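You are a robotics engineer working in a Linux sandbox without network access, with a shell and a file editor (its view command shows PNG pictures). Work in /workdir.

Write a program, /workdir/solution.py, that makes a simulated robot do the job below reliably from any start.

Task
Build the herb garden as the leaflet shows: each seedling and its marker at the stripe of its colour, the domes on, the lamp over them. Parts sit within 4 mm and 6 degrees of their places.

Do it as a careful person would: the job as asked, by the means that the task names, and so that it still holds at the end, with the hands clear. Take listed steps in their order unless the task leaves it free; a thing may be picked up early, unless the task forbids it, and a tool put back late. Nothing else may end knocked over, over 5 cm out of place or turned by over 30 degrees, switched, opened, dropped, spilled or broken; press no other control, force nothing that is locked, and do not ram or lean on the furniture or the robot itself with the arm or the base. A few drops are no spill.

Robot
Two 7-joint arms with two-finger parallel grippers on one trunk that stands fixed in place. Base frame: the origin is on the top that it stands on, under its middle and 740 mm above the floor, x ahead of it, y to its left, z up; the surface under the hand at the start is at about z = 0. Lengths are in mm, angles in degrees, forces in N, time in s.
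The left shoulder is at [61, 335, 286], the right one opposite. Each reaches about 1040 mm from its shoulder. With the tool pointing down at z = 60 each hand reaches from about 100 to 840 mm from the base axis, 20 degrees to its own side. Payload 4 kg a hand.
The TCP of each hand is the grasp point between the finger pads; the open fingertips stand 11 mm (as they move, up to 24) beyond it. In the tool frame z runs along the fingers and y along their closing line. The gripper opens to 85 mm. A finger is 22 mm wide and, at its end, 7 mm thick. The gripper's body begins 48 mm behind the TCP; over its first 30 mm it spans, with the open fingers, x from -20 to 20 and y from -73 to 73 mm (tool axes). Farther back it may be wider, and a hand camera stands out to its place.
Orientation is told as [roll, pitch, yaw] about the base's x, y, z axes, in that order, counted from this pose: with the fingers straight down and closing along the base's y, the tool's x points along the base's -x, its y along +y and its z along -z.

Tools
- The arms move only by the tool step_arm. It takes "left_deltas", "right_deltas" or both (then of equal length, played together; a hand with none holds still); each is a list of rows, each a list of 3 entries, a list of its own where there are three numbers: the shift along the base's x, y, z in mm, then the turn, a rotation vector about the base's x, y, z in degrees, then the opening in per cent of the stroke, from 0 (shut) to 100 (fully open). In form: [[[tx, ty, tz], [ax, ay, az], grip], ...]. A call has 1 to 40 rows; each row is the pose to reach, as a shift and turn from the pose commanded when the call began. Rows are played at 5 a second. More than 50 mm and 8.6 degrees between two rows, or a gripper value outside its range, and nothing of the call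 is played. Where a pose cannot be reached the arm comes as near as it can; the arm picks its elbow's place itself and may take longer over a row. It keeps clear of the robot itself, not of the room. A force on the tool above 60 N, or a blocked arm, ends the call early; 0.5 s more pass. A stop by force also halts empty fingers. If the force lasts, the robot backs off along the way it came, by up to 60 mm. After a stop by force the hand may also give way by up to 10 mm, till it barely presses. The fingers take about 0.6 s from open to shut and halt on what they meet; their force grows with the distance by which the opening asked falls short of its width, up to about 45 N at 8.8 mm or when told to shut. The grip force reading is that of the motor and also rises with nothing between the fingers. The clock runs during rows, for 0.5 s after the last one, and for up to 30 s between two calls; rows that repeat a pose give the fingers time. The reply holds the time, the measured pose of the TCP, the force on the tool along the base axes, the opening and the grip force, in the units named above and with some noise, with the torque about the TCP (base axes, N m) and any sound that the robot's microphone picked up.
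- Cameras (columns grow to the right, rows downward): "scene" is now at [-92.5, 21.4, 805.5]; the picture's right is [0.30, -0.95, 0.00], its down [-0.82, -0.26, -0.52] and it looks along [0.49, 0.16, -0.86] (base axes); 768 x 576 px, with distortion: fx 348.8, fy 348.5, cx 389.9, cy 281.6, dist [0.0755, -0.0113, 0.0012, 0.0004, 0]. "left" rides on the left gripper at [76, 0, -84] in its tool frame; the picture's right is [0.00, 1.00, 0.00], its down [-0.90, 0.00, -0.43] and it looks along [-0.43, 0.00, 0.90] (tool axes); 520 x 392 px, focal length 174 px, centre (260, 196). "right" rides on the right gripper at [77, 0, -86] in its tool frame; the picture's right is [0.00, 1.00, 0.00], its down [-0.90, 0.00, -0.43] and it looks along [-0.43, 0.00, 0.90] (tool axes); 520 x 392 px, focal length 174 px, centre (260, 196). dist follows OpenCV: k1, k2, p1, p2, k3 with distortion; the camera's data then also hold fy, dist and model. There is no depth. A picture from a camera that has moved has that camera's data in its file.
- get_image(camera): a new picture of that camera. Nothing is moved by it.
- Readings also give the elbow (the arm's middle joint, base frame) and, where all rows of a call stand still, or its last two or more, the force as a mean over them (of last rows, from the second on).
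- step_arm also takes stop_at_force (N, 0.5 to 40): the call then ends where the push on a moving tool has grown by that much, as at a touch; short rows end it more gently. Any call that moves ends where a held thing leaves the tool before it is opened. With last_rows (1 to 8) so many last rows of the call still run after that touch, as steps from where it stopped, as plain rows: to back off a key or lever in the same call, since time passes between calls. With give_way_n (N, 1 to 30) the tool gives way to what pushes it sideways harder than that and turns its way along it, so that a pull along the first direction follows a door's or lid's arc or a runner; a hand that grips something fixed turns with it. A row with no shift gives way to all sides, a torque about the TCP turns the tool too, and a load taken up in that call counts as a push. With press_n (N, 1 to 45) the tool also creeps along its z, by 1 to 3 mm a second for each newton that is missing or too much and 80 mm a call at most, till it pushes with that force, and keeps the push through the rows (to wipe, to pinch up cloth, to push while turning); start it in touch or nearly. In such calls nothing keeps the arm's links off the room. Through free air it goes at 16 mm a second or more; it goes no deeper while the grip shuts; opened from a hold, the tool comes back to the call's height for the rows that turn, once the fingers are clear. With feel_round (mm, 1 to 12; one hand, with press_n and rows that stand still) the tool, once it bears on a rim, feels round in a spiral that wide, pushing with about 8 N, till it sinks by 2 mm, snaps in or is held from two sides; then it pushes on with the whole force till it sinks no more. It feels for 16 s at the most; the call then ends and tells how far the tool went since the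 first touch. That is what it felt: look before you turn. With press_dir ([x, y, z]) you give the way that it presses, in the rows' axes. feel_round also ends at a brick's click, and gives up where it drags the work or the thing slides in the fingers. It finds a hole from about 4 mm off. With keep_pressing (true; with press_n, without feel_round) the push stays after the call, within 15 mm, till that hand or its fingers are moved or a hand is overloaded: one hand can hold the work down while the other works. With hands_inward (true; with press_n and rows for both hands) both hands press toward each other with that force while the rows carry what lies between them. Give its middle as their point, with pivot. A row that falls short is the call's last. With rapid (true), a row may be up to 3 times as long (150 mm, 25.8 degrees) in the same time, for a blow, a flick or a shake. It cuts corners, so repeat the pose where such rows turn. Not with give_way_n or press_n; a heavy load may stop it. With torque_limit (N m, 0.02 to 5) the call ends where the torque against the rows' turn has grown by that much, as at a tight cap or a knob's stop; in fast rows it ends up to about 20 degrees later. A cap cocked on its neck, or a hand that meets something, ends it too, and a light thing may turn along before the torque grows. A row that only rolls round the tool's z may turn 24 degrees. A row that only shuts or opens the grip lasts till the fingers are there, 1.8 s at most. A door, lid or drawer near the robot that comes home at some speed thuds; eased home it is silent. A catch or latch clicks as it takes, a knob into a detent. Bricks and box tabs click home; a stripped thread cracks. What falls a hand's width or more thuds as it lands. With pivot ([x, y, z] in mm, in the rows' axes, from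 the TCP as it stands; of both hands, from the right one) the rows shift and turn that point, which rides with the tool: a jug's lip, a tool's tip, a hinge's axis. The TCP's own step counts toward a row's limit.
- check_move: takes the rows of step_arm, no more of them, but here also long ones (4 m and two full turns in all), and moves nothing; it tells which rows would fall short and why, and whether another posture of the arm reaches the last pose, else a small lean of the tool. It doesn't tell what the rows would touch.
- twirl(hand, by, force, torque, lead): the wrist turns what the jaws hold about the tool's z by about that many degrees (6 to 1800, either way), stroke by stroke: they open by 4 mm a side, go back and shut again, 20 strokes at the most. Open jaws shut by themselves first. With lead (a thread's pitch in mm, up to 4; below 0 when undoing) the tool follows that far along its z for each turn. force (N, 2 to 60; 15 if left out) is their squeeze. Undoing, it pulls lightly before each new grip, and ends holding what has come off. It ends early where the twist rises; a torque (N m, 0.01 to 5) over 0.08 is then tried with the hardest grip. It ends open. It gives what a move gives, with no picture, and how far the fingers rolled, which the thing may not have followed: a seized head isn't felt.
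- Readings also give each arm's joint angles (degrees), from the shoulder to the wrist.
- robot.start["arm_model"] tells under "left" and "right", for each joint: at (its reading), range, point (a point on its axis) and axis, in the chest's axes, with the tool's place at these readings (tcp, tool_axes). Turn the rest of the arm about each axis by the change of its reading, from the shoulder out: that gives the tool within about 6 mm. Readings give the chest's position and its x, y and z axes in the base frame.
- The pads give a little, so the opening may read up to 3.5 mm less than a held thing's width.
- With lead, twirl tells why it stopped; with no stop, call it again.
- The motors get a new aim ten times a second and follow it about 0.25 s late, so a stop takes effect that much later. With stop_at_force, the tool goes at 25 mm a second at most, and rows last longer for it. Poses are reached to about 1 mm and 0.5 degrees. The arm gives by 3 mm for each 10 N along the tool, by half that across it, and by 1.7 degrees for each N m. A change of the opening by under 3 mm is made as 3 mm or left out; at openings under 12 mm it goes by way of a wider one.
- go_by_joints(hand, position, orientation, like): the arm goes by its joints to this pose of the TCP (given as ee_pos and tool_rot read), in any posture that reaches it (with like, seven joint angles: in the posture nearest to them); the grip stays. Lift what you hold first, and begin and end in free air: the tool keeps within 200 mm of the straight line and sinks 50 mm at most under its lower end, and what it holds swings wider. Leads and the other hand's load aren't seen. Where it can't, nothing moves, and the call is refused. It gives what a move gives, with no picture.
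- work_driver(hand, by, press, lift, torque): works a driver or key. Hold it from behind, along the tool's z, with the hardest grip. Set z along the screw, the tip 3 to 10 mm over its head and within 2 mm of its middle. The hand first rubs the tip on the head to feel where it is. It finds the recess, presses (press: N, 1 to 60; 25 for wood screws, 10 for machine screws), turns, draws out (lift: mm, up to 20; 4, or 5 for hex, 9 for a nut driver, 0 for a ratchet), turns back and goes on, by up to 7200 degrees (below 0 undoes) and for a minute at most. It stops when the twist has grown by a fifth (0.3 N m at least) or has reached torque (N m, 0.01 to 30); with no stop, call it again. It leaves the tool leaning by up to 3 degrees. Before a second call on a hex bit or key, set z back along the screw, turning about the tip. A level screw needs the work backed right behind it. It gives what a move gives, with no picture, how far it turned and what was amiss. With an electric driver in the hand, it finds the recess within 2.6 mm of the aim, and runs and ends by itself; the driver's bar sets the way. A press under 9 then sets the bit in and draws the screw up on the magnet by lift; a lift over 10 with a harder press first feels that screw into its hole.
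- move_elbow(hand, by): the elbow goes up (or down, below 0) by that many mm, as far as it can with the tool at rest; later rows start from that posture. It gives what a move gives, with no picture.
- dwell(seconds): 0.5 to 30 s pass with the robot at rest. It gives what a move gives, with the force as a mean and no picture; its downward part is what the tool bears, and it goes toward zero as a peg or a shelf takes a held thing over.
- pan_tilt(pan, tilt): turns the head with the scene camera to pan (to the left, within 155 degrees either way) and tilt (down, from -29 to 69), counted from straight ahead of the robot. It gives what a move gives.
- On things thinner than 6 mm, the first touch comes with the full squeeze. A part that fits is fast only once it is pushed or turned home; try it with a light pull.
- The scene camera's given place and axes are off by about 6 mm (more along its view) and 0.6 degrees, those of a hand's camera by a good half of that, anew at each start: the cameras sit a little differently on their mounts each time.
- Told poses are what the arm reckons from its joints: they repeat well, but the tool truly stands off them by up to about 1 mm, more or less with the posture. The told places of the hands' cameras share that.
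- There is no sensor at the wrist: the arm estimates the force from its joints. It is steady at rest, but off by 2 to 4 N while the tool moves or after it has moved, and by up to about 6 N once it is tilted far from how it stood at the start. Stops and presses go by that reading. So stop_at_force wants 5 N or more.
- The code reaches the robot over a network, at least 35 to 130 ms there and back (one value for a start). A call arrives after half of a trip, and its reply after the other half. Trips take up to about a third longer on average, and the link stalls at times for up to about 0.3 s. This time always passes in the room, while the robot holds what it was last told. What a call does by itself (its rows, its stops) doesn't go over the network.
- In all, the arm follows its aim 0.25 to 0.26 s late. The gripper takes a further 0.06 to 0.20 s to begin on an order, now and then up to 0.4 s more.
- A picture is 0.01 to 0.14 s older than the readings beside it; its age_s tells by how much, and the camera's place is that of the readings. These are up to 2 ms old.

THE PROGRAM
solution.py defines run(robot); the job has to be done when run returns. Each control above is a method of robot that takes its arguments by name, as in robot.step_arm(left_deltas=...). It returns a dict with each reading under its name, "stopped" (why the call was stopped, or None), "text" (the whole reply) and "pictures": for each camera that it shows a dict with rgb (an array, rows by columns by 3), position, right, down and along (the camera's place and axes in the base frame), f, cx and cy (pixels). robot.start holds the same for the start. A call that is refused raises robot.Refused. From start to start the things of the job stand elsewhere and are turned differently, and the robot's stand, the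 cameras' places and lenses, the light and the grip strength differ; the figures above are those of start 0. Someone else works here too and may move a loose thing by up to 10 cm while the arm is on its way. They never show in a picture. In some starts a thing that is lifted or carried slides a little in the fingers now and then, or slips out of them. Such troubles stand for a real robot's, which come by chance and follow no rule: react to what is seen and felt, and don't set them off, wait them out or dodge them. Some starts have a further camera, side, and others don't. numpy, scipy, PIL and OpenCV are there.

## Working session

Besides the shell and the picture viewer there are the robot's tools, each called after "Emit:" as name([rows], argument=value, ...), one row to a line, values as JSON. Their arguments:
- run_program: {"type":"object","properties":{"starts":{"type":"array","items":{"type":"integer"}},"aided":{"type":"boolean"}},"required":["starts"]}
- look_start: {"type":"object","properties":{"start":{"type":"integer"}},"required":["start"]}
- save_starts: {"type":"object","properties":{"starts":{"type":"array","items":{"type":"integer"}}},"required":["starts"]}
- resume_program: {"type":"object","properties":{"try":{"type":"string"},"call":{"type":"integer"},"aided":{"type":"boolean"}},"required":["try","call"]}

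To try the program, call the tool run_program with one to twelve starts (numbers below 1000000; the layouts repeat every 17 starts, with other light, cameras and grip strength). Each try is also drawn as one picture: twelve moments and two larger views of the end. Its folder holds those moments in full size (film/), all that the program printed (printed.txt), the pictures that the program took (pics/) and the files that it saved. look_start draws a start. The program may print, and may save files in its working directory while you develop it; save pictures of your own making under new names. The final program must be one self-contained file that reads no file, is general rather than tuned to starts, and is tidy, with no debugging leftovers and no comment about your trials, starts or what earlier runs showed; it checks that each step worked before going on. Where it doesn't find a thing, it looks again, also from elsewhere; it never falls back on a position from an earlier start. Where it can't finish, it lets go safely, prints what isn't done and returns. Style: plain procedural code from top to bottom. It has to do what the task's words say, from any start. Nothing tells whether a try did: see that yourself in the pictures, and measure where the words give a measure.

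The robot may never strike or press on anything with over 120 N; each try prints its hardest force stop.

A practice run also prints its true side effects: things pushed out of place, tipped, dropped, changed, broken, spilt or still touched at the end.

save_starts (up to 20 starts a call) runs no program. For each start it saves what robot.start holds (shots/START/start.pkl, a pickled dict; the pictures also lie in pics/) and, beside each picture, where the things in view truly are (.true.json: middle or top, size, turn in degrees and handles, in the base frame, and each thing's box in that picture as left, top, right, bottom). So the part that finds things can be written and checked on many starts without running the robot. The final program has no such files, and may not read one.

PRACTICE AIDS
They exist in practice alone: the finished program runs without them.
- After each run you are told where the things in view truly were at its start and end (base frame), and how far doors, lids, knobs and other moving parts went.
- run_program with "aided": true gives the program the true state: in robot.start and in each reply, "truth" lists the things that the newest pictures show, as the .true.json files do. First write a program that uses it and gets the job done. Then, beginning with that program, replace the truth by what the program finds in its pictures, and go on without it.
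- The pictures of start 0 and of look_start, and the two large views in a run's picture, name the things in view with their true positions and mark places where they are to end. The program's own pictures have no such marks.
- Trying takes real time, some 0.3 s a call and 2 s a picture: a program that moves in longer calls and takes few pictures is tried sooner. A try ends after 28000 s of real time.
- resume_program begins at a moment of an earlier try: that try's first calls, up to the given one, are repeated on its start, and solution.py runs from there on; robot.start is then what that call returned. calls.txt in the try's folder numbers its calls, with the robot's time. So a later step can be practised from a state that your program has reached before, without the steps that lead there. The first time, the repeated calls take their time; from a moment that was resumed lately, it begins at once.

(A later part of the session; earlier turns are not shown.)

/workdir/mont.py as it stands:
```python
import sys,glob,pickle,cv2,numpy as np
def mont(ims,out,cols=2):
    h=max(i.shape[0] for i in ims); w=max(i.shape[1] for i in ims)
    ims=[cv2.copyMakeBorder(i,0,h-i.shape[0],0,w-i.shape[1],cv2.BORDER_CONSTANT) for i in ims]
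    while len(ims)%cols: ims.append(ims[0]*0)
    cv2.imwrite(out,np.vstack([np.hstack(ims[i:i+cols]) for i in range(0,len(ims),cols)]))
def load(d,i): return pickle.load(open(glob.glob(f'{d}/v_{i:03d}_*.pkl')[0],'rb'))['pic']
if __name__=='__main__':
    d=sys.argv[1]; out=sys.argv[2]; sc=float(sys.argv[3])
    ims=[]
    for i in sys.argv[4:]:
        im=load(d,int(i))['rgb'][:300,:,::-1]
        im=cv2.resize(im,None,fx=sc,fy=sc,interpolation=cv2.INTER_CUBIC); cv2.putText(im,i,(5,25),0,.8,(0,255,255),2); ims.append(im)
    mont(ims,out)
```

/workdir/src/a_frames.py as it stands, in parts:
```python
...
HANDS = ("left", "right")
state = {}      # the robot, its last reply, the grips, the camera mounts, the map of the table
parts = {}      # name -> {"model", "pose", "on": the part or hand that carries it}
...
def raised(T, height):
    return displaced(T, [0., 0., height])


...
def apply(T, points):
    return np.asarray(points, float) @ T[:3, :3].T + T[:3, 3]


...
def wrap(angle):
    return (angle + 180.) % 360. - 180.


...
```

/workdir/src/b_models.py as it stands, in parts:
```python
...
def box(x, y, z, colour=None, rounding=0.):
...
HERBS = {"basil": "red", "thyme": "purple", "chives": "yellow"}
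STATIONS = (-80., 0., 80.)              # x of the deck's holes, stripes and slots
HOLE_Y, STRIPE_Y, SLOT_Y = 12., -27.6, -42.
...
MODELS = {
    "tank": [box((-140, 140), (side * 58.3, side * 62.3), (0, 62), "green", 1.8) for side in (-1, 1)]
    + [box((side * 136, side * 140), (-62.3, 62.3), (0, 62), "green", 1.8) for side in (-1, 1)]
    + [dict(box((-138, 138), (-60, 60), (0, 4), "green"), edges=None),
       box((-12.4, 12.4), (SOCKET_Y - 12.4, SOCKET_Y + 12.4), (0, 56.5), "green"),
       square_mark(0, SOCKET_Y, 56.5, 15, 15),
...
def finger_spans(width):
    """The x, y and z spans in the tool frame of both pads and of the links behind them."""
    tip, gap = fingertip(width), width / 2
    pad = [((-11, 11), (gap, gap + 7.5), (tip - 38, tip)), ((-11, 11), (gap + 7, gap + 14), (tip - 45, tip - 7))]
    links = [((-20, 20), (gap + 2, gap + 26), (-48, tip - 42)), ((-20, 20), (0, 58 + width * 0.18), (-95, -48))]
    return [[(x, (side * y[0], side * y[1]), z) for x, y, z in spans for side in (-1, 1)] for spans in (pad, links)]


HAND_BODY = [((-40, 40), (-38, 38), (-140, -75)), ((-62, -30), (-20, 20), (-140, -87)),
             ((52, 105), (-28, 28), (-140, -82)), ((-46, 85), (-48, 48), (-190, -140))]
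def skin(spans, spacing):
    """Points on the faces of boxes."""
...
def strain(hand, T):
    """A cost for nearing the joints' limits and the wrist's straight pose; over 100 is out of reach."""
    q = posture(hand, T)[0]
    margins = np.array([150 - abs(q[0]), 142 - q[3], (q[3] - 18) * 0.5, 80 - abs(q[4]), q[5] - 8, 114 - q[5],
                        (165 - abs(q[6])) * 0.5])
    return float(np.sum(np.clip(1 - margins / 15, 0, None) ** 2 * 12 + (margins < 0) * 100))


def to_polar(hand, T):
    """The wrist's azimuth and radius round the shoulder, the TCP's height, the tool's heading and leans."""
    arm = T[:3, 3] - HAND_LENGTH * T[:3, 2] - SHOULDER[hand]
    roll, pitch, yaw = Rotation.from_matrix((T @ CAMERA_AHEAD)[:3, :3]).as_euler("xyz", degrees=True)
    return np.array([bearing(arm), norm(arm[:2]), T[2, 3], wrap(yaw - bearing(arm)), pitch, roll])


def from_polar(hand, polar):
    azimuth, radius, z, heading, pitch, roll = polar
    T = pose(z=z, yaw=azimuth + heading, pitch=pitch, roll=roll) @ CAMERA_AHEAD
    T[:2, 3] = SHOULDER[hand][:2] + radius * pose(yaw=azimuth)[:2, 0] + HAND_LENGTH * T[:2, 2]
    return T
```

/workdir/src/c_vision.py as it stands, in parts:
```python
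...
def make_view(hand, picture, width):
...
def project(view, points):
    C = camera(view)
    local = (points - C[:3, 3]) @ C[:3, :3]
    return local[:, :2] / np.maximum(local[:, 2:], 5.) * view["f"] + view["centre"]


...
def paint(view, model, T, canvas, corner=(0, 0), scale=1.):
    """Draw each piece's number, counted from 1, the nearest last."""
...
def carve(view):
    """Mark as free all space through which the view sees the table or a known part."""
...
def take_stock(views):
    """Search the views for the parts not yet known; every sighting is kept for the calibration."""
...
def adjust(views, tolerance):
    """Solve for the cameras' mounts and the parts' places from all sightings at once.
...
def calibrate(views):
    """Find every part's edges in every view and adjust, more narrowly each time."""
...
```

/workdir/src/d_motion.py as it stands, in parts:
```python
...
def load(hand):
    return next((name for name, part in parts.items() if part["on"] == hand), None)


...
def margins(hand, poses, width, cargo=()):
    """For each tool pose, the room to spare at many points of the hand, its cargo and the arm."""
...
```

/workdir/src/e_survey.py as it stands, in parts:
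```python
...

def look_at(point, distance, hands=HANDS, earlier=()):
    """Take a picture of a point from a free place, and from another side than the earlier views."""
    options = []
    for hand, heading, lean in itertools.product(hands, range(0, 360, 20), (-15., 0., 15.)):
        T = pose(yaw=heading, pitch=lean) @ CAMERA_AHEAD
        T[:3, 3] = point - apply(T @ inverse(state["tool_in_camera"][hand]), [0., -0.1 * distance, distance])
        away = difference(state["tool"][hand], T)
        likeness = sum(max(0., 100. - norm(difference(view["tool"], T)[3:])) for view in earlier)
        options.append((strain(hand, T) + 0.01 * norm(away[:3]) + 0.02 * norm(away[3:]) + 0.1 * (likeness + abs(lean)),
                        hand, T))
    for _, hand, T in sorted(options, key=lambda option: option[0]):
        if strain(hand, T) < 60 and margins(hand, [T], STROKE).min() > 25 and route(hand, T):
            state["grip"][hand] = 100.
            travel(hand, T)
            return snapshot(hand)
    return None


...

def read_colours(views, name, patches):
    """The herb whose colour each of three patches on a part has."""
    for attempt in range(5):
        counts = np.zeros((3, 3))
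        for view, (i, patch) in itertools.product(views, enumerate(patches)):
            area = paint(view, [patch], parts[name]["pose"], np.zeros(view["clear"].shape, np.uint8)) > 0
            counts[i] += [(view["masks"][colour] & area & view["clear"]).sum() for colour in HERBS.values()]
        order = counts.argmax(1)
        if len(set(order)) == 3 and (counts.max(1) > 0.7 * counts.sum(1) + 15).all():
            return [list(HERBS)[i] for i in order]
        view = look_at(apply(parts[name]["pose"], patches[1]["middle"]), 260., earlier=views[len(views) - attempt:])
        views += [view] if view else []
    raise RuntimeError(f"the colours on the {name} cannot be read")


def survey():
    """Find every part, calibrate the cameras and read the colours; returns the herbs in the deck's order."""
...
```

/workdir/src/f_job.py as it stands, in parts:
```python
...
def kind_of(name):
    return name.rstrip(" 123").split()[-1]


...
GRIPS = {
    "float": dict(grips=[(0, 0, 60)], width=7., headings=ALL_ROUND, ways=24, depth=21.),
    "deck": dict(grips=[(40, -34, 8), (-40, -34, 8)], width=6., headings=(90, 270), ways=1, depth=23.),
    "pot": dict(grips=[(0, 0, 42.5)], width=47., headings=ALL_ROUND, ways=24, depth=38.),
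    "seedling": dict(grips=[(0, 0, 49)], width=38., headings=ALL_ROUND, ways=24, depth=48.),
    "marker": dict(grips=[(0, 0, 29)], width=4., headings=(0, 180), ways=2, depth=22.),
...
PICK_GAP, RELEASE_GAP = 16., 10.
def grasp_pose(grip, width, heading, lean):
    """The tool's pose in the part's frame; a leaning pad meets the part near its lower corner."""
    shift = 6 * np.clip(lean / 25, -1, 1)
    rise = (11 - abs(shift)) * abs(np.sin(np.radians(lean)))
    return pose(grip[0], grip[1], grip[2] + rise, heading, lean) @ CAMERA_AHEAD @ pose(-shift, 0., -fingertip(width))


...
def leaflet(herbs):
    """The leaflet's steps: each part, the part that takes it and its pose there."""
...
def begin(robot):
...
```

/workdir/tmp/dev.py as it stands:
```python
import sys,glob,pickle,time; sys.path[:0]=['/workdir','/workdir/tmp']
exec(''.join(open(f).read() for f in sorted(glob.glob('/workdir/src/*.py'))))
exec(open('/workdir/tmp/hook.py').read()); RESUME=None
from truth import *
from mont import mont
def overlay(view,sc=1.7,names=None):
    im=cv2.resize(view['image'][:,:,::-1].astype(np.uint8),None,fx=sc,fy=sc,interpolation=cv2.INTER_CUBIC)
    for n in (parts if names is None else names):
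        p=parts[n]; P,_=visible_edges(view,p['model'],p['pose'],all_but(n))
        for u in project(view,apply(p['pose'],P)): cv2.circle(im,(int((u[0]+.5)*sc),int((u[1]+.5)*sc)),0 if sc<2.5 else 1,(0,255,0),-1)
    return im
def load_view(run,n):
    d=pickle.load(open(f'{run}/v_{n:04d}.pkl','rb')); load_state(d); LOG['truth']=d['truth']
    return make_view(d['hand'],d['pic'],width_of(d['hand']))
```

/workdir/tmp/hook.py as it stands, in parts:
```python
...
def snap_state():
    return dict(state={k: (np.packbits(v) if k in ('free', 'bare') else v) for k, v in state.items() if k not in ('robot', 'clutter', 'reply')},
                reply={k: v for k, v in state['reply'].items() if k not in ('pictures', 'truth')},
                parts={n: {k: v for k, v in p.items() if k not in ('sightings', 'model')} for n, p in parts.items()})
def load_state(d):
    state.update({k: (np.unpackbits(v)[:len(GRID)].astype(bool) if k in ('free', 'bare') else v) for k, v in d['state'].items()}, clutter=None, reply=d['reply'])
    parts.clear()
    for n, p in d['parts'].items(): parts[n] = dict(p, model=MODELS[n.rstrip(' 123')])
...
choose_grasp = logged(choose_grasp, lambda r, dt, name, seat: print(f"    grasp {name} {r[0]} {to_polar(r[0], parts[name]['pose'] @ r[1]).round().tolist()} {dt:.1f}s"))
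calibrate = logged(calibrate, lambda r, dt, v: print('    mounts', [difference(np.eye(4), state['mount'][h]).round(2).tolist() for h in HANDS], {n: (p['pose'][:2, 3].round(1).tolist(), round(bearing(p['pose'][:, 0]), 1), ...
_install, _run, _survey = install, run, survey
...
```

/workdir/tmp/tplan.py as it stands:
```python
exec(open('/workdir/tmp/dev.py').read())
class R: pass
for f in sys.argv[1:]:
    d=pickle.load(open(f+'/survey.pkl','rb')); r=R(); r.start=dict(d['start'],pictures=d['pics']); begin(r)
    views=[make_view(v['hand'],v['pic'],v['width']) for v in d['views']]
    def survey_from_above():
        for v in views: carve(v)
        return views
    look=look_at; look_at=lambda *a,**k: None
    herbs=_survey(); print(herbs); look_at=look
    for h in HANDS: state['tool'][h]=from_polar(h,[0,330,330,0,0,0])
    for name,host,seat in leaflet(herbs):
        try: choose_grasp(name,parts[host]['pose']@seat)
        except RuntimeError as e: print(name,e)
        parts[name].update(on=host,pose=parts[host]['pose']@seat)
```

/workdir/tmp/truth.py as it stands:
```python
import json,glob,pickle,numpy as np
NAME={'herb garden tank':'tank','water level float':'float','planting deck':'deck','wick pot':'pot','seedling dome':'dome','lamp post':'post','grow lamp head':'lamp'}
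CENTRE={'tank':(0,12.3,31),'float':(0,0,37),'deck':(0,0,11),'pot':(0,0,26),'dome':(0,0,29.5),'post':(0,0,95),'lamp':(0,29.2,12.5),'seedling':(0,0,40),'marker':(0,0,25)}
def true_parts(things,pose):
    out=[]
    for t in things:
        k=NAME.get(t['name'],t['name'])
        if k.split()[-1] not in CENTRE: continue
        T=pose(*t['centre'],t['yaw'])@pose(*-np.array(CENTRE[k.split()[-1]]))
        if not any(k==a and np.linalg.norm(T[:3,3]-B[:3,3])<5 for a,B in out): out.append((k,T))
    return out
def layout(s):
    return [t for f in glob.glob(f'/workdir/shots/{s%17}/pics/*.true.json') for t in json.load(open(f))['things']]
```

```bash
cd /workdir; cat > tmp/t1.py <<'E'
exec(open('/workdir/tmp/dev.py').read())
class R: pass
ims=[]
for f in sys.argv[1:]:
    d=pickle.load(open(f+'/survey.pkl','rb')); r=R(); r.start=dict(d['start'],pictures=d['pics']); begin(r)
    views=[make_view(v['hand'],v['pic'],v['width']) for v in d['views']]
    for v in views: carve(v)
    take_stock(views); adjust(views,2.); calibrate(views)
    stripes = [box((x - 17, x + 17), (STRIPE_Y - 5, STRIPE_Y + 5), (5, 6)) for x in STATIONS]
    for name,patches in(('deck',stripes),('full rack',MODELS['full rack'][2:])):
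        counts = np.zeros((3, 3))
        for view, (i, patch) in itertools.product(views, enumerate(patches)):
            area = paint(view, [patch], parts[name]["pose"], np.zeros(view["clear"].shape, np.uint8)) > 0
            counts[i] += [(view["masks"][colour] & area & view["clear"]).sum() for colour in HERBS.values()]
        print(name,counts.tolist())
        for v in views[:3]:
            u=project(v,parts[name]['pose'][None,:3,3])[0]
            ims.append(cv2.resize(cv2.getRectSubPix(v['image'][:,:,::-1].astype(np.uint8),(120,120),tuple(u)),None,fx=2.5,fy=2.5))
mont(ims,'tmp/a.png',6)
E
python3 tmp/t1.py runs/008_start0 runs/008_start3 runs/008_start5 | cut -c1-200
```

```text
    mounts [[1.56, 0.55, -9.53, 0.04, -0.22, 0.1], [1.84, 1.42, -2.86, -0.15, 0.14, 0.04]] {'robot': ([0.0, 0.0], np.float64(0.0), 0), 'tank': ([317.1, 194.9], np.float64(-84.9), 7), 'deck': ([162.5, 
deck [[178.0, 0.0, 0.0], [0.0, 239.0, 0.0], [0.0, 0.0, 0.0]]
full rack [[0.0, 123.0, 0.0], [1.0, 0.0, 144.0], [181.0, 0.0, 1.0]]
    mounts [[-5.12, 0.49, 0.1, -0.12, 0.13, -0.07], [-1.29, 3.82, 3.23, -0.24, -0.12, 0.09]] {'robot': ([0.0, 0.0], np.float64(0.0), 0), 'tank': ([310.8, -224.5], np.float64(67.2), 8), 'deck': ([239.1
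deck [[141.0, 0.0, 0.0], [0.0, 284.0, 0.0], [0.0, 0.0, 0.0]]
full rack [[3.0, 383.0, 0.0], [0.0, 0.0, 446.0], [202.0, 0.0, 1.0]]
    mounts [[3.7, 2.97, 3.05, -0.42, -0.01, 0.07], [1.46, -4.28, -8.52, -0.22, -0.0, -0.08]] {'robot': ([0.0, 0.0], np.float64(0.0), 0), 'tank': ([224.8, -31.5], np.float64(-81.8), 10), 'deck': ([197.
deck [[137.0, 0.0, 0.0], [0.0, 417.0, 0.0], [0.0, 0.0, 102.0]]
full rack [[0.0, 546.0, 4.0], [28.0, 0.0, 879.0], [1088.0, 0.0, 2.0]]
```

View /workdir/tmp/a.png

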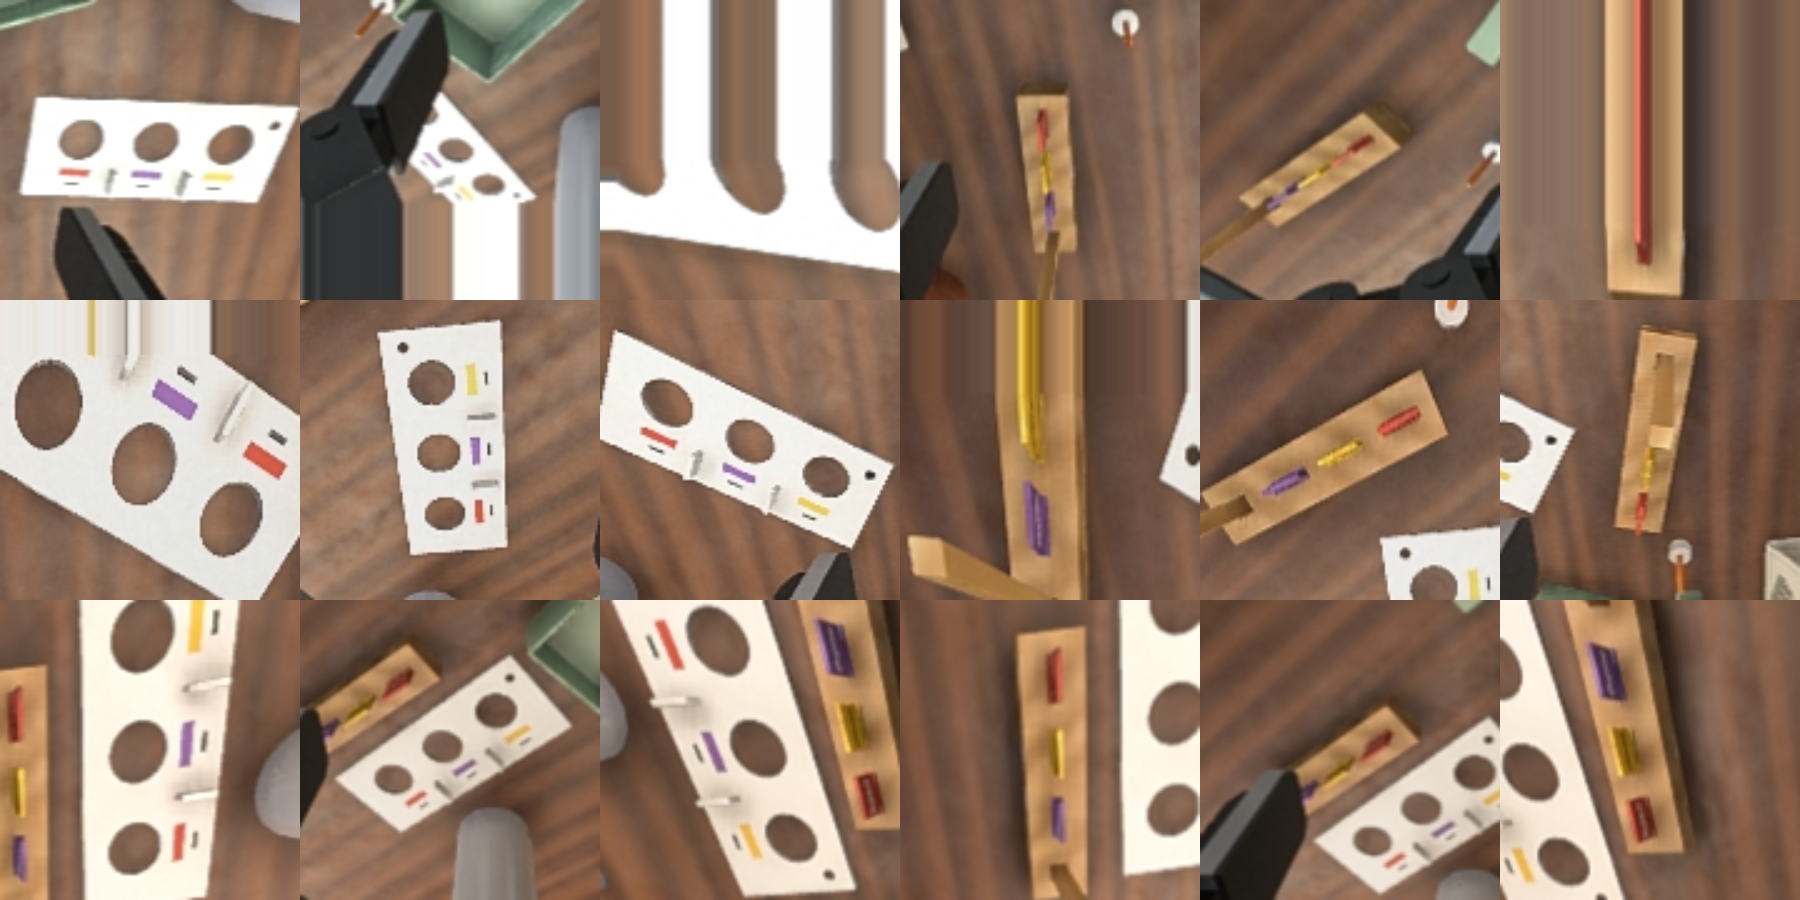

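```bash
cd /workdir; python3 - <<'E'
p='/workdir/src/e_survey.py'; s=open(p).read()
s=s.replace('''            counts[i] += [(view["masks"][colour] & area & view["clear"]).sum() for colour in HERBS.values()]
''','''            hue, strength, _ = cv2.cvtColor(view["image"], cv2.COLOR_RGB2HSV)[area & view["clear"]].T
            counts[i] += [((abs(wrap(hue - middle)) < span) & (strength > 0.25)).sum() for middle, span in HUES]
''').replace('''def look_at(''','''HUES = ((2., 13.), (280., 35.), (51., 12.))     # middle and span of the herbs' colours


def look_at(''')
open(p,'w').write(s)
E
sed -i "s/round(bearing(p\['pose'\]\[:, 0\]), 1)/round(float(bearing(p['pose'][:, 0])), 1)/" tmp/hook.py
python3 tmp/tplan.py runs/008_start0 runs/008_start3 runs/008_start5 | cut -c1-200
```

```text
    mounts [[1.56, 0.55, -9.53, 0.04, -0.22, 0.1], [1.84, 1.42, -2.86, -0.15, 0.14, 0.04]] {'robot': ([0.0, 0.0], 0.0, 0), 'tank': ([317.1, 194.9], -84.9, 7), 'deck': ([162.5, 508.4], 167.8, 6), 'fullTraceback (most recent call last):
  File "/workdir/tmp/tplan.py", line 10, in <module>
    herbs=_survey(); print(herbs); look_at=look
  File "<string>", line 1096, in survey
  File "<string>", line 1069, in read_colours
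RuntimeError: the colours on the full rack cannot be read
```

```bash
cd /workdir; python3 - <<'E'
s=open('tmp/t1.py').read()
s=s.replace('''counts[i] += [(view["masks"][colour] & area & view["clear"]).sum() for colour in HERBS.values()]''','''hue, strength, _ = cv2.cvtColor(view["image"], cv2.COLOR_RGB2HSV)[area & view["clear"]].T; H[i]+=list(wrap(hue[strength>.25]))''').replace("counts = np.zeros((3, 3))","H=[[],[],[]]").replace("counts.tolist()","[np.percentile(h,[10,25,50,75,90]).round().tolist() for h in H]")
open('tmp/t1.py','w').write(s)
E
python3 tmp/t1.py runs/008_start0 runs/008_start3 runs/008_start5 | cut -c1-200 | grep -v mounts
```

```text
deck [[7.0, 8.0, 9.0, 9.0, 9.0], [-84.0, -84.0, -83.0, -83.0, -82.0], [49.0, 51.0, 52.0, 54.0, 56.0]]
full rack [[-76.0, -67.0, -41.0, -4.0, 21.0], [33.0, 39.0, 41.0, 43.0, 44.0], [9.0, 11.0, 14.0, 19.0, 23.0]]
deck [[7.0, 8.0, 8.0, 9.0, 9.0], [-79.0, -78.0, -77.0, -76.0, -75.0], [46.0, 47.0, 50.0, 57.0, 58.0]]
full rack [[-70.0, -60.0, -43.0, 7.0, 32.0], [36.0, 38.0, 41.0, 43.0, 45.0], [9.0, 10.0, 13.0, 18.0, 23.0]]
deck [[9.0, 9.0, 10.0, 11.0, 13.0], [-67.0, -65.0, -63.0, -60.0, -57.0], [37.0, 39.0, 41.0, 43.0, 44.0]]
full rack [[-64.0, -55.0, -33.0, 10.0, 24.0], [34.0, 37.0, 39.0, 41.0, 42.0], [10.0, 11.0, 13.0, 17.0, 22.0]]
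```

```bash
cd /workdir; python3 - <<'E'
p='/workdir/src/e_survey.py'; s=open(p).read()
i=s.index("def read_colours("); j=s.index("        view = look_at(apply(parts[name]")
s=s[:i]+'''def read_colours(views, name, patches):
    """The herb whose colour each of three patches on a part has; by hue, purple < red < yellow."""
    for attempt in range(5):
        hues = [[], [], []]
        for view, (i, patch) in itertools.product(views, enumerate(patches)):
            area = paint(view, [patch], parts[name]["pose"], np.zeros(view["clear"].shape, np.uint8)) > 0
            hue, strength, _ = cv2.cvtColor(view["image"], cv2.COLOR_RGB2HSV)[area & view["clear"]].T
            hues[i] += list(wrap(hue[strength > 0.25]))
        if min(map(len, hues)) > 30:
            middles = [np.median(hue) for hue in hues]
            if np.diff(np.sort(middles)).min() > 12:
                return [("thyme", "basil", "chives")[rank] for rank in np.argsort(np.argsort(middles))]
'''+s[j:]
s=s.replace('''HUES = ((2., 13.), (280., 35.), (51., 12.))     # middle and span of the herbs' colours


''','')
open(p,'w').write(s)
E
python3 tmp/tplan.py runs/008_start0 runs/008_start3 runs/008_start5 | cut -c1-200
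```

```text
    mounts [[1.56, 0.55, -9.53, 0.04, -0.22, 0.1], [1.84, 1.42, -2.86, -0.15, 0.14, 0.04]] {'robot': ([0.0, 0.0], 0.0, 0), 'tank': ([317.1, 194.9], -84.9, 7), 'deck': ([162.5, 508.4], 167.8, 6), 'full
['basil', 'thyme', 'chives']
    grasp float left [8.0, 318.0, 84.0, 0.0, 0.0, 0.0] 0.1s
deck no hand can take it to its place
    grasp pot 1 right [14.0, 332.0, 66.0, 13.0, 15.0, 0.0] 0.9s
    grasp pot 2 right [74.0, 343.0, 64.0, 8.0, -0.0, -0.0] 0.4s
    grasp pot 3 left [-52.0, 442.0, 64.0, -4.0, -0.0, 0.0] 0.4s
    grasp basil seedling right [43.0, 302.0, 72.0, -1.0, 0.0, 0.0] 0.7s
    grasp thyme seedling right [30.0, 361.0, 72.0, -1.0, -0.0, -0.0] 0.4s
    grasp chives seedling right [42.0, 464.0, 72.0, 4.0, -0.0, 0.0] 0.3s
    grasp basil marker left [-5.0, 392.0, 63.0, -94.0, 30.0, 0.0] 0.1s
    grasp thyme marker left [10.0, 413.0, 63.0, -109.0, 30.0, 0.0] 0.1s
    grasp chives marker left [23.0, 460.0, 61.0, -122.0, -0.0, 0.0] 0.0s
    grasp dome 1 right [27.0, 453.0, 41.0, 7.0, 0.0, -0.0] 0.5s
    grasp dome 2 right [13.0, 470.0, 44.0, -148.0, 15.0, 0.0] 0.9s
    grasp dome 3 left [-44.0, 560.0, 44.0, -74.0, 15.0, 0.0] 0.8s
    grasp post left [48.0, 414.0, 174.0, 124.0, 30.0, 0.0] 0.1s
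lamp no hand can take it to its place
    mounts [[-5.12, 0.49, 0.1, -0.12, 0.13, -0.07], [-1.29, 3.82, 3.23, -0.24, -0.12, 0.09]] {'robot': ([0.0, 0.0], 0.0, 0), 'tank': ([310.8, -224.5], 67.2, 8), 'deck': ([239.1, 152.7], -34.0, 6), 'fu
['basil', 'thyme', 'chives']
    grasp float left [-35.0, 500.0, 86.0, -50.0, -15.0, 0.0] 1.3s
    grasp deck right [66.0, 473.0, 33.0, -10.0, 0.0, 0.0] 0.1s
    grasp pot 1 right [-42.0, 357.0, 66.0, -3.0, 30.0, 0.0] 0.4s
    grasp pot 2 right [-59.0, 516.0, 66.0, 8.0, 15.0, -0.0] 0.6s
    grasp pot 3 right [-52.0, 306.0, 64.0, 15.0, 0.0, 0.0] 0.2s
    grasp basil seedling right [-36.0, 373.0, 74.0, -11.0, 15.0, 0.0] 0.5s
    grasp thyme seedling right [-37.0, 498.0, 74.0, 2.0, 15.0, 0.0] 0.6s
    grasp chives seedling right [-21.0, 358.0, 74.0, 2.0, 15.0, -0.0] 0.5s
    grasp basil marker left [-27.0, 454.0, 63.0, -77.0, -15.0, 0.0] 0.1s
    grasp thyme marker left [-43.0, 505.0, 63.0, -61.0, 30.0, 0.0] 0.1s
    grasp chives marker left [-31.0, 462.0, 61.0, -73.0, 0.0, 0.0] 0.0s
    grasp dome 1 right [-21.0, 432.0, 44.0, -81.0, 15.0, 0.0] 0.6s
    grasp dome 2 right [-48.0, 600.0, 44.0, -85.0, 15.0, 0.0] 0.6s
    grasp dome 3 right [-34.0, 498.0, 44.0, -104.0, 15.0, 0.0] 0.7s
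    grasp post left [-18.0, 444.0, 172.0, 4.0, -0.0, 0.0] 0.0s
lamp no hand can take it to its place
    mounts [[3.7, 2.97, 3.05, -0.42, -0.01, 0.07], [1.46, -4.28, -8.52, -0.22, -0.0, -0.08]] {'robot': ([0.0, 0.0], 0.0, 0), 'tank': ([224.8, -31.5], -81.8, 10), 'deck': ([197.4, 281.3], -91.4, 9), 'f
['basil', 'thyme', 'chives']
    grasp float left [-126.0, 325.0, 87.0, -11.0, 30.0, -0.0] 1.0s
    grasp deck right [80.0, 581.0, 32.0, -81.0, 0.0, 0.0] 0.0s
    grasp pot 1 left [-82.0, 535.0, 66.0, 84.0, 15.0, -0.0] 0.6s
    grasp pot 2 right [-25.0, 331.0, 64.0, 25.0, 0.0, 0.0] 0.2s
    grasp pot 3 right [-138.0, 318.0, 65.0, -12.0, 45.0, 0.0] 0.7s
    grasp basil seedling left [-75.0, 577.0, 72.0, 7.0, -0.0, -0.0] 0.2s
    grasp thyme seedling left [-74.0, 653.0, 74.0, -6.0, -15.0, 0.0] 0.7s
    grasp chives seedling left [-75.0, 662.0, 72.0, -0.0, -0.0, -0.0] 0.2s
    grasp basil marker right [66.0, 622.0, 61.0, 20.0, -0.0, 0.0] 0.0s
    grasp thyme marker left [-31.0, 290.0, 63.0, -63.0, 30.0, -0.0] 0.1s
    grasp chives marker left [-39.0, 317.0, 63.0, -55.0, 30.0, -0.0] 0.1s
    grasp dome 1 left [-62.0, 635.0, 41.0, -1.0, -0.0, 0.0] 0.4s
    grasp dome 2 right [1.0, 370.0, 43.0, 4.0, 15.0, -0.0] 0.8s
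    grasp dome 3 right [-6.0, 414.0, 41.0, -99.0, -0.0, 0.0] 0.3s
    grasp post left [13.0, 271.0, 172.0, -17.0, 0.0, 0.0] 0.0s
lamp no hand can take it to its place
```

```bash
cd /workdir; cat > tmp/t2.py <<'E'
exec(open('/workdir/tmp/dev.py').read())
class R: pass
import os
def prep(f):
    c=f+'/state.pkl'
    if not os.path.exists(c):
        d=pickle.load(open(f+'/survey.pkl','rb')); r=R(); r.start=dict(d['start'],pictures=d['pics']); begin(r)
        views=[make_view(v['hand'],v['pic'],v['width']) for v in d['views']]
        def sfa():
            for v in views: carve(v)
            return views
        globals()['survey_from_above']=sfa; globals()['look_at']=lambda *a,**k: None
        _survey()
        for h in HANDS: state['tool'][h]=from_polar(h,[0,330,330,0,0,0])
        pickle.dump(snap_state(),open(c,'wb'))
    load_state(pickle.load(open(c,'rb')))
def why(hand,T,width):
    pads, links = finger_spans(width); n=np.cumsum([len(skin(pads,8)),len(skin(links,14)),len(skin(HAND_BODY,20))])
    m=margins(hand,[raised(T,h) for h in(0,6,30,60)],width)
    return f"{to_polar(hand,T).round().astype(int).tolist()} st{strain(hand,T):.0f} "+' '.join(f'{g[0].min():.1f}/{g[1:].min():.1f}' for g in np.split(m,n,axis=1))
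def explain(name,seat,leans=(0,15,-15,30,-30)):
    h=GRIPS[kind_of(name)]
    for hand in HANDS:
      for grip in h['grips']:
        for heading in h['headings'][:4]:
          for lean in leans:
            g=grasp_pose(grip,h['width'],heading,lean); T=parts[name]['pose']@g
            if strain(hand,T)<200: print(hand,grip,heading,lean,why(hand,T,h['width']+PICK_GAP),' -> ',why(hand,seat@g,h['width']+RELEASE_GAP))
if __name__=='__main__':
    prep(sys.argv[1])
    for name,host,seat in leaflet(list(HERBS)):
        if name in sys.argv[2:]: print(name); explain(name,parts[host]['pose']@seat)
        parts[name].update(on=host,pose=parts[host]['pose']@seat)
E
python3 tmp/t2.py runs/008_start0 deck lamp | cut -c1-200; python3 tmp/t2.py runs/008_start3 "basil seedling" | cut -c1-200 | tail -20
```

```text
    mounts [[1.56, 0.55, -9.53, 0.04, -0.22, 0.1], [1.84, 1.42, -2.86, -0.15, 0.14, 0.04]] {'robot': ([0.0, 0.0], 0.0, 0), 'tank': ([317.1, 194.9], -84.9, 7), 'deck': ([162.5, 508.4], 167.8, 6), 'full
deck
left (40, -34, 8) 90 -15 [74, 314, 35, -176, -15, 0] st126 2.2/8.0 21.4/27.4 87.6/93.6 134.0/134.0  ->  [-52, 235, 90, 57, -15, 0] st115 15.2/15.3 37.2/43.2 143.3/149.3 165.3/165.3
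left (40, -34, 8) 90 -30 [74, 392, 35, -177, -30, 0] st125 2.2/8.0 15.1/21.1 53.1/76.1 57.5/57.5  ->  [-71, 203, 90, 76, -30, 0] st384 14.6/16.2 30.9/36.9 97.8/99.5 101.4/101.4
left (40, -34, 8) 270 15 [74, 314, 35, 4, 15, 0] st1 2.2/8.0 21.4/27.4 77.6/83.6 134.0/134.0  ->  [-52, 235, 90, -123, 15, 0] st115 15.2/15.3 37.2/43.2 90.8/90.8 165.3/165.3
left (40, -34, 8) 270 30 [74, 392, 35, 3, 30, 0] st0 2.2/8.0 15.1/21.1 44.3/50.3 57.5/57.5  ->  [-71, 203, 90, -104, 30, 0] st270 14.6/16.2 30.9/36.9 68.1/68.1 101.4/101.4
left (-40, -34, 8) 90 0 [54, 252, 32, -156, 0, 0] st130 2.2/8.0 25.2/31.2 88.2/88.2 233.7/233.7  ->  [-24, 241, 88, 29, 0, 0] st10 13.3/13.3 41.0/47.0 142.7/136.7 189.4/188.0
left (-40, -34, 8) 90 -15 [60, 329, 34, -162, -15, 0] st116 2.2/8.0 21.4/27.4 87.6/93.6 153.3/153.3  ->  [-38, 173, 90, 43, -15, 0] st151 15.2/15.3 37.2/43.2 143.3/149.3 213.0/213.0
left (-40, -34, 8) 90 -30 [63, 405, 35, -165, -30, 0] st119 2.2/8.0 15.1/21.1 53.1/76.1 76.9/76.9  ->  [-63, 127, 90, 68, -30, 0] st574 14.6/16.2 30.9/36.9 41.6/41.6 140.0/148.7
left (-40, -34, 8) 270 0 [54, 252, 32, 24, 0, 0] st124 2.2/8.0 25.2/31.2 98.4/104.4 233.7/233.7  ->  [-24, 241, 88, -151, 0, 0] st14 13.3/13.3 41.0/47.0 154.1/160.1 189.4/188.0
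left (-40, -34, 8) 270 15 [60, 329, 34, 18, 15, 0] st0 2.2/8.0 21.4/27.4 77.6/83.6 153.3/153.3  ->  [-38, 173, 90, -137, 15, 0] st151 15.2/15.3 37.2/43.2 47.2/47.2 213.0/213.0
left (-40, -34, 8) 270 30 [63, 405, 35, 15, 30, 0] st0 2.2/8.0 15.1/21.1 44.3/50.3 76.9/76.9  ->  [-63, 127, 90, -112, 30, 0] st461 14.6/16.2 30.9/36.9 21.5/21.5 140.0/148.7
right (40, -34, 8) 90 30 [87, 723, 35, 171, 30, 0] st124 2.2/8.0 17.2/21.1 -1.3/-1.3 -89.0/-88.9  ->  [52, 630, 90, -47, 30, 0] st0 13.0/15.9 41.1/43.5 38.1/44.1 55.2/59.2
right (40, -34, 8) 270 0 [85, 883, 33, -8, 0, 0] st131 2.2/8.0 25.2/31.2 98.5/104.5 -71.7/-71.7  ->  [65, 533, 88, 120, 0, 0] st0 13.3/13.3 41.0/47.0 154.1/160.1 110.4/109.9
right (40, -34, 8) 270 15 [85, 965, 35, -7, 15, 0] st135 2.2/8.0 21.4/27.4 77.6/83.6 -55.0/-55.5  ->  [73, 496, 90, 112, 15, 0] st0 15.2/15.3 37.2/43.2 90.8/90.8 70.9/68.6
right (40, -34, 8) 270 -15 [86, 801, 35, -8, -15, 0] st131 2.2/8.0 21.4/27.4 87.6/93.6 -60.7/-61.2  ->  [58, 579, 90, 127, -15, 0] st0 10.2/13.7 40.7/46.7 141.8/139.0 135.6/134.4
right (40, -34, 8) 270 -30 [87, 723, 35, -9, -30, 0] st9 2.2/8.0 17.2/21.1 31.7/31.7 -89.0/-88.9  ->  [52, 630, 90, 133, -30, 0] st0 13.0/15.9 41.1/43.5 48.5/95.7 55.2/59.2
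right (-40, -34, 8) 90 30 [81, 714, 35, 177, 30, 0] st128 2.2/8.0 17.2/21.1 20.9/20.9 -18.1/-18.1  ->  [57, 691, 90, -51, 30, 0] st1 13.0/15.9 42.9/43.5 38.1/44.1 62.8/66.7
right (-40, -34, 8) 270 0 [80, 876, 32, -2, 0, 0] st131 2.2/8.0 25.2/31.2 98.4/104.4 -12.7/-12.7  ->  [69, 603, 88, 117, 0, 0] st0 13.3/13.3 41.0/47.0 154.1/160.1 96.2/92.8
right (-40, -34, 8) 270 15 [80, 959, 34, -2, 15, 0] st135 2.2/8.0 21.4/27.4 77.6/83.6 -3.8/-4.1  ->  [76, 571, 90, 109, 15, 0] st0 15.2/15.3 37.2/43.2 47.2/47.2 48.3/48.3
right (-40, -34, 8) 270 -15 [80, 793, 34, -3, -15, 0] st131 2.2/8.0 21.4/27.4 87.5/93.5 -7.0/-7.0  ->  [62, 644, 90, 123, -15, 0] st0 10.2/13.7 40.7/46.7 143.2/143.4 142.2/137.0
right (-40, -34, 8) 270 -30 [81, 714, 35, -3, -30, 0] st5 2.2/8.0 17.2/21.1 47.1/47.1 -18.1/-18.1  ->  [57, 691, 90, 129, -30, 0] st1 13.0/15.9 42.9/43.5 102.1/98.3 62.8/66.7
lamp
left (0, 62.0, 4) 90 0 [-17, 492, 28, 24, 0, 0] st0 5.4/8.0 7.6/-10.5 -16.5/-16.5 -58.7/-63.5  ->  [-21, 355, 206, 26, 0, 0] st0 10.4/10.4 27.8/33.8 25.2/25.2 151.8/157.8
left (0, 62.0, 4) 90 15 [-13, 569, 30, 20, 15, 0] st0 5.4/8.0 -10.5/-10.5 -16.5/-16.5 -72.5/-72.5  ->  [-16, 431, 208, 21, 15, 0] st0 10.4/10.4 24.0/30.0 -5.0/-1.9 101.5/107.5
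left (0, 62.0, 4) 90 -15 [-21, 418, 30, 28, -15, 0] st3 5.4/8.0 15.7/7.8 -16.5/-16.5 -2.2/-16.8  ->  [-29, 284, 208, 34, -15, 0] st0 10.4/10.4 24.0/30.0 66.7/72.7 194.5/200.5
left (0, 62.0, 4) 90 30 [-11, 643, 30, 18, 30, 0] st0 5.2/8.0 -10.5/-10.5 -16.5/-16.5 -72.5/-72.5  ->  [-13, 505, 208, 18, 30, 0] st0 10.4/10.4 23.5/23.6 -16.5/-16.5 40.0/46.0
left (0, 62.0, 4) 270 0 [-17, 492, 28, -156, 0, 0] st6 5.4/8.0 7.6/-10.5 -16.5/-16.5 -58.7/-63.5  ->  [-21, 355, 206, -154, 0, 0] st5 10.4/10.4 27.8/33.8 68.8/68.8 151.8/157.8
left (0, 62.0, 4) 270 15 [-21, 418, 30, -152, 15, 0] st3 5.4/8.0 15.7/7.8 -15.8/-16.5 -2.2/-16.8  ->  [-29, 284, 208, -146, 15, 0] st0 10.4/10.4 24.0/30.0 103.8/109.8 194.5/200.5
left (0, 62.0, 4) 270 -15 [-13, 569, 30, -160, -15, 0] st10 5.4/8.0 -10.5/-10.5 -16.5/-16.5 -72.5/-72.5  ->  [-16, 431, 208, -159, -15, 0] st9 10.4/10.4 24.0/30.0 41.2/41.2 101.5/107.5
left (0, 62.0, 4) 270 -30 [-11, 643, 30, -162, -30, 0] st12 5.2/8.0 -10.5/-10.5 -16.5/-16.5 -72.5/-72.5  ->  [-13, 505, 208, -162, -30, 0] st12 10.4/10.4 23.5/23.6 0.6/4.8 40.0/46.0
right (0, 62.0, 4) 90 0 [48, 700, 28, -41, 0, 0] st2 5.4/8.0 7.6/-10.5 -16.5/-16.5 -58.7/-63.5  ->  [58, 626, 206, -53, 0, 0] st0 10.4/10.4 27.8/33.8 25.2/25.2 150.3/149.3
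right (0, 62.0, 4) 90 15 [44, 764, 30, -37, 15, 0] st133 5.4/8.0 -10.5/-10.5 -16.5/-16.5 -72.5/-72.5  ->  [52, 679, 208, -47, 15, 0] st6 10.4/10.4 24.0/30.0 -5.0/-1.9 101.5/107.5
right (0, 62.0, 4) 90 -15 [53, 639, 30, -46, -15, 0] st0 5.4/8.0 15.7/7.8 -16.5/-16.5 -2.2/-16.8  ->  [65, 580, 208, -59, -15, 0] st0 10.4/10.4 24.0/30.0 66.7/72.7 110.9/110.7
right (0, 62.0, 4) 90 -30 [58, 587, 30, -51, -30, 0] st0 5.2/8.0 9.2/15.2 -16.5/-16.5 42.5/29.5  ->  [72, 544, 208, -67, -30, 0] st0 10.4/10.4 23.5/23.6 118.5/124.5 78.5/77.1
right (0, 62.0, 4) 270 0 [48, 700, 28, 139, 0, 0] st2 5.4/8.0 7.6/-10.5 -16.5/-16.5 -58.7/-63.5  ->  [58, 626, 206, 127, 0, 0] st0 10.4/10.4 27.8/33.8 68.8/68.8 150.3/149.3
right (0, 62.0, 4) 270 15 [53, 639, 30, 134, 15, 0] st0 5.4/8.0 15.7/7.8 -15.8/-16.5 -2.2/-16.8  ->  [65, 580, 208, 121, 15, 0] st0 10.4/10.4 24.0/30.0 103.8/109.8 110.9/110.7
right (0, 62.0, 4) 270 -15 [44, 764, 30, 143, -15, 0] st133 5.4/8.0 -10.5/-10.5 -16.5/-16.5 -72.5/-72.5  ->  [52, 679, 208, 133, -15, 0] st6 10.4/10.4 24.0/30.0 41.2/41.2 101.5/107.5
right (0, 62.0, 4) 270 30 [58, 587, 30, 129, 30, 0] st0 5.2/8.0 9.2/15.2 -16.7/-13.0 42.5/29.5  ->  [72, 544, 208, 113, 30, 0] st0 10.4/10.4 23.5/23.6 139.0/139.3 78.5/77.1
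left (0, 0, 49) 45 30 [-73, 696, 74, 176, 30, 0] st122 8.0/8.2 7.2/8.5 21.7/25.5 72.4/72.5  ->  [-73, 497, 102, -175, 30, 0] st117 2.3/8.3 29.1/35.1 44.5/50.5 71.2/71.0
right (0, 0, 49) 0 0 [-33, 293, 72, 92, 0, 0] st2 8.5/8.5 15.6/16.9 137.9/143.9 184.8/181.5  ->  [10, 212, 100, 57, 0, 0] st117 2.5/8.5 39.5/45.5 165.9/171.9 199.3/198.9
right (0, 0, 49) 0 15 [-17, 302, 74, 76, 15, 0] st1 8.5/8.5 16.3/18.3 40.3/46.3 149.7/153.4  ->  [25, 265, 102, 42, 15, 0] st5 2.4/8.4 35.6/41.6 145.1/151.1 181.3/180.9
right (0, 0, 49) 0 -15 [-49, 306, 74, 107, -15, 0] st1 8.5/8.5 16.3/18.6 47.8/133.0 217.5/213.6  ->  [-13, 181, 102, 80, -15, 0] st129 2.4/8.4 37.6/43.6 155.0/161.0 218.4/217.7
right (0, 0, 49) 0 30 [-4, 330, 74, 62, 30, 0] st0 8.5/8.5 9.4/10.6 21.7/27.7 109.5/109.4  ->  [34, 328, 102, 33, 30, 0] st0 2.3/8.3 29.1/35.1 33.7/39.7 162.4/163.6
right (0, 0, 49) 0 -30 [-62, 338, 74, 120, -30, 0] st5 8.5/8.5 18.2/19.5 46.9/48.2 177.6/177.6  ->  [-37, 184, 102, 105, -30, 0] st248 2.3/8.3 31.1/37.1 137.7/143.7 242.6/240.7
right (0, 0, 49) 15 0 [-33, 293, 72, 107, 0, 0] st2 8.5/8.5 16.3/17.6 137.9/143.9 184.8/181.5  ->  [10, 212, 100, 72, 0, 0] st117 2.5/8.5 39.5/45.5 165.9/171.9 199.3/198.9
right (0, 0, 49) 15 15 [-17, 281, 74, 90, 15, 0] st4 7.9/7.9 15.7/18.6 40.3/46.3 165.1/164.5  ->  [28, 249, 102, 54, 15, 0] st8 2.4/8.4 35.6/41.6 145.0/151.0 192.8/192.6
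right (0, 0, 49) 15 -15 [-47, 326, 74, 121, -15, 0] st0 7.9/7.9 15.7/18.6 49.3/133.0 208.6/204.6  ->  [-13, 203, 102, 95, -15, 0] st121 2.4/8.4 37.6/43.6 155.0/161.0 207.1/206.3
right (0, 0, 49) 15 30 [-1, 291, 74, 75, 30, 0] st4 7.9/7.9 17.7/18.9 21.7/27.7 134.1/134.0  ->  [40, 302, 102, 42, 30, 0] st1 2.3/8.3 29.1/35.1 33.7/39.7 186.5/186.5
right (0, 0, 49) 15 -30 [-58, 372, 74, 131, -30, 0] st6 7.9/7.9 17.8/19.1 48.4/49.6 160.3/160.3  ->  [-33, 224, 102, 116, -30, 0] st128 2.3/8.3 31.1/37.1 137.7/143.7 221.8/219.7
right (0, 0, 49) 30 0 [-33, 293, 72, 122, 0, 0] st2 8.1/8.1 16.0/17.3 137.9/143.9 184.8/181.5  ->  [10, 212, 100, 87, 0, 0] st117 2.5/8.5 39.5/45.5 165.9/171.9 199.3/198.9
right (0, 0, 49) 30 15 [-18, 259, 74, 106, 15, 0] st9 8.2/8.3 16.1/18.6 40.3/46.3 181.0/176.5  ->  [31, 231, 102, 66, 15, 0] st113 2.4/8.4 35.6/41.6 145.0/151.0 204.9/204.7
right (0, 0, 49) 30 -15 [-45, 343, 74, 133, -15, 0] st2 8.2/8.3 16.1/18.6 45.8/133.0 198.0/193.8  ->  [-12, 224, 102, 109, -15, 0] st115 2.4/8.4 35.6/41.6 155.0/161.0 195.1/194.3
right (0, 0, 49) 30 30 [0, 250, 74, 88, 30, 0] st118 8.2/8.3 14.5/16.4 21.7/24.7 164.4/164.3  ->  [46, 272, 102, 51, 30, 0] st6 2.3/8.3 29.1/35.1 35.7/41.7 187.0/187.0
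right (0, 0, 49) 30 -30 [-53, 401, 74, 142, -30, 0] st8 8.2/8.3 18.0/19.2 36.7/38.0 153.6/153.6  ->  [-28, 260, 102, 126, -30, 0] st16 2.3/8.3 31.1/37.1 137.7/143.7 199.0/196.7
right (0, 0, 49) 45 0 [-33, 293, 72, 137, 0, 0] st2 8.2/8.2 16.2/17.4 137.9/143.9 184.8/181.5  ->  [10, 212, 100, 102, 0, 0] st117 2.5/8.5 39.5/45.5 165.9/171.9 199.3/198.9
right (0, 0, 49) 45 15 [-20, 240, 74, 123, 15, 0] st117 8.0/8.2 15.4/16.7 40.3/46.3 192.8/188.5  ->  [32, 210, 102, 80, 15, 0] st119 2.4/8.4 35.6/41.6 145.0/151.0 216.7/216.4
right (0, 0, 49) 45 -15 [-42, 357, 74, 146, -15, 0] st6 8.0/8.2 15.9/18.6 45.8/133.0 186.5/182.1  ->  [-9, 243, 102, 122, -15, 0] st10 2.4/8.4 35.6/41.6 155.0/161.0 183.2/182.4
right (0, 0, 49) 45 -30 [-48, 424, 74, 152, -30, 0] st11 8.0/8.2 17.8/19.0 28.5/34.5 153.9/153.8  ->  [-23, 292, 102, 135, -30, 0] st11 2.3/8.3 29.1/35.1 137.7/143.7 175.4/172.9
```

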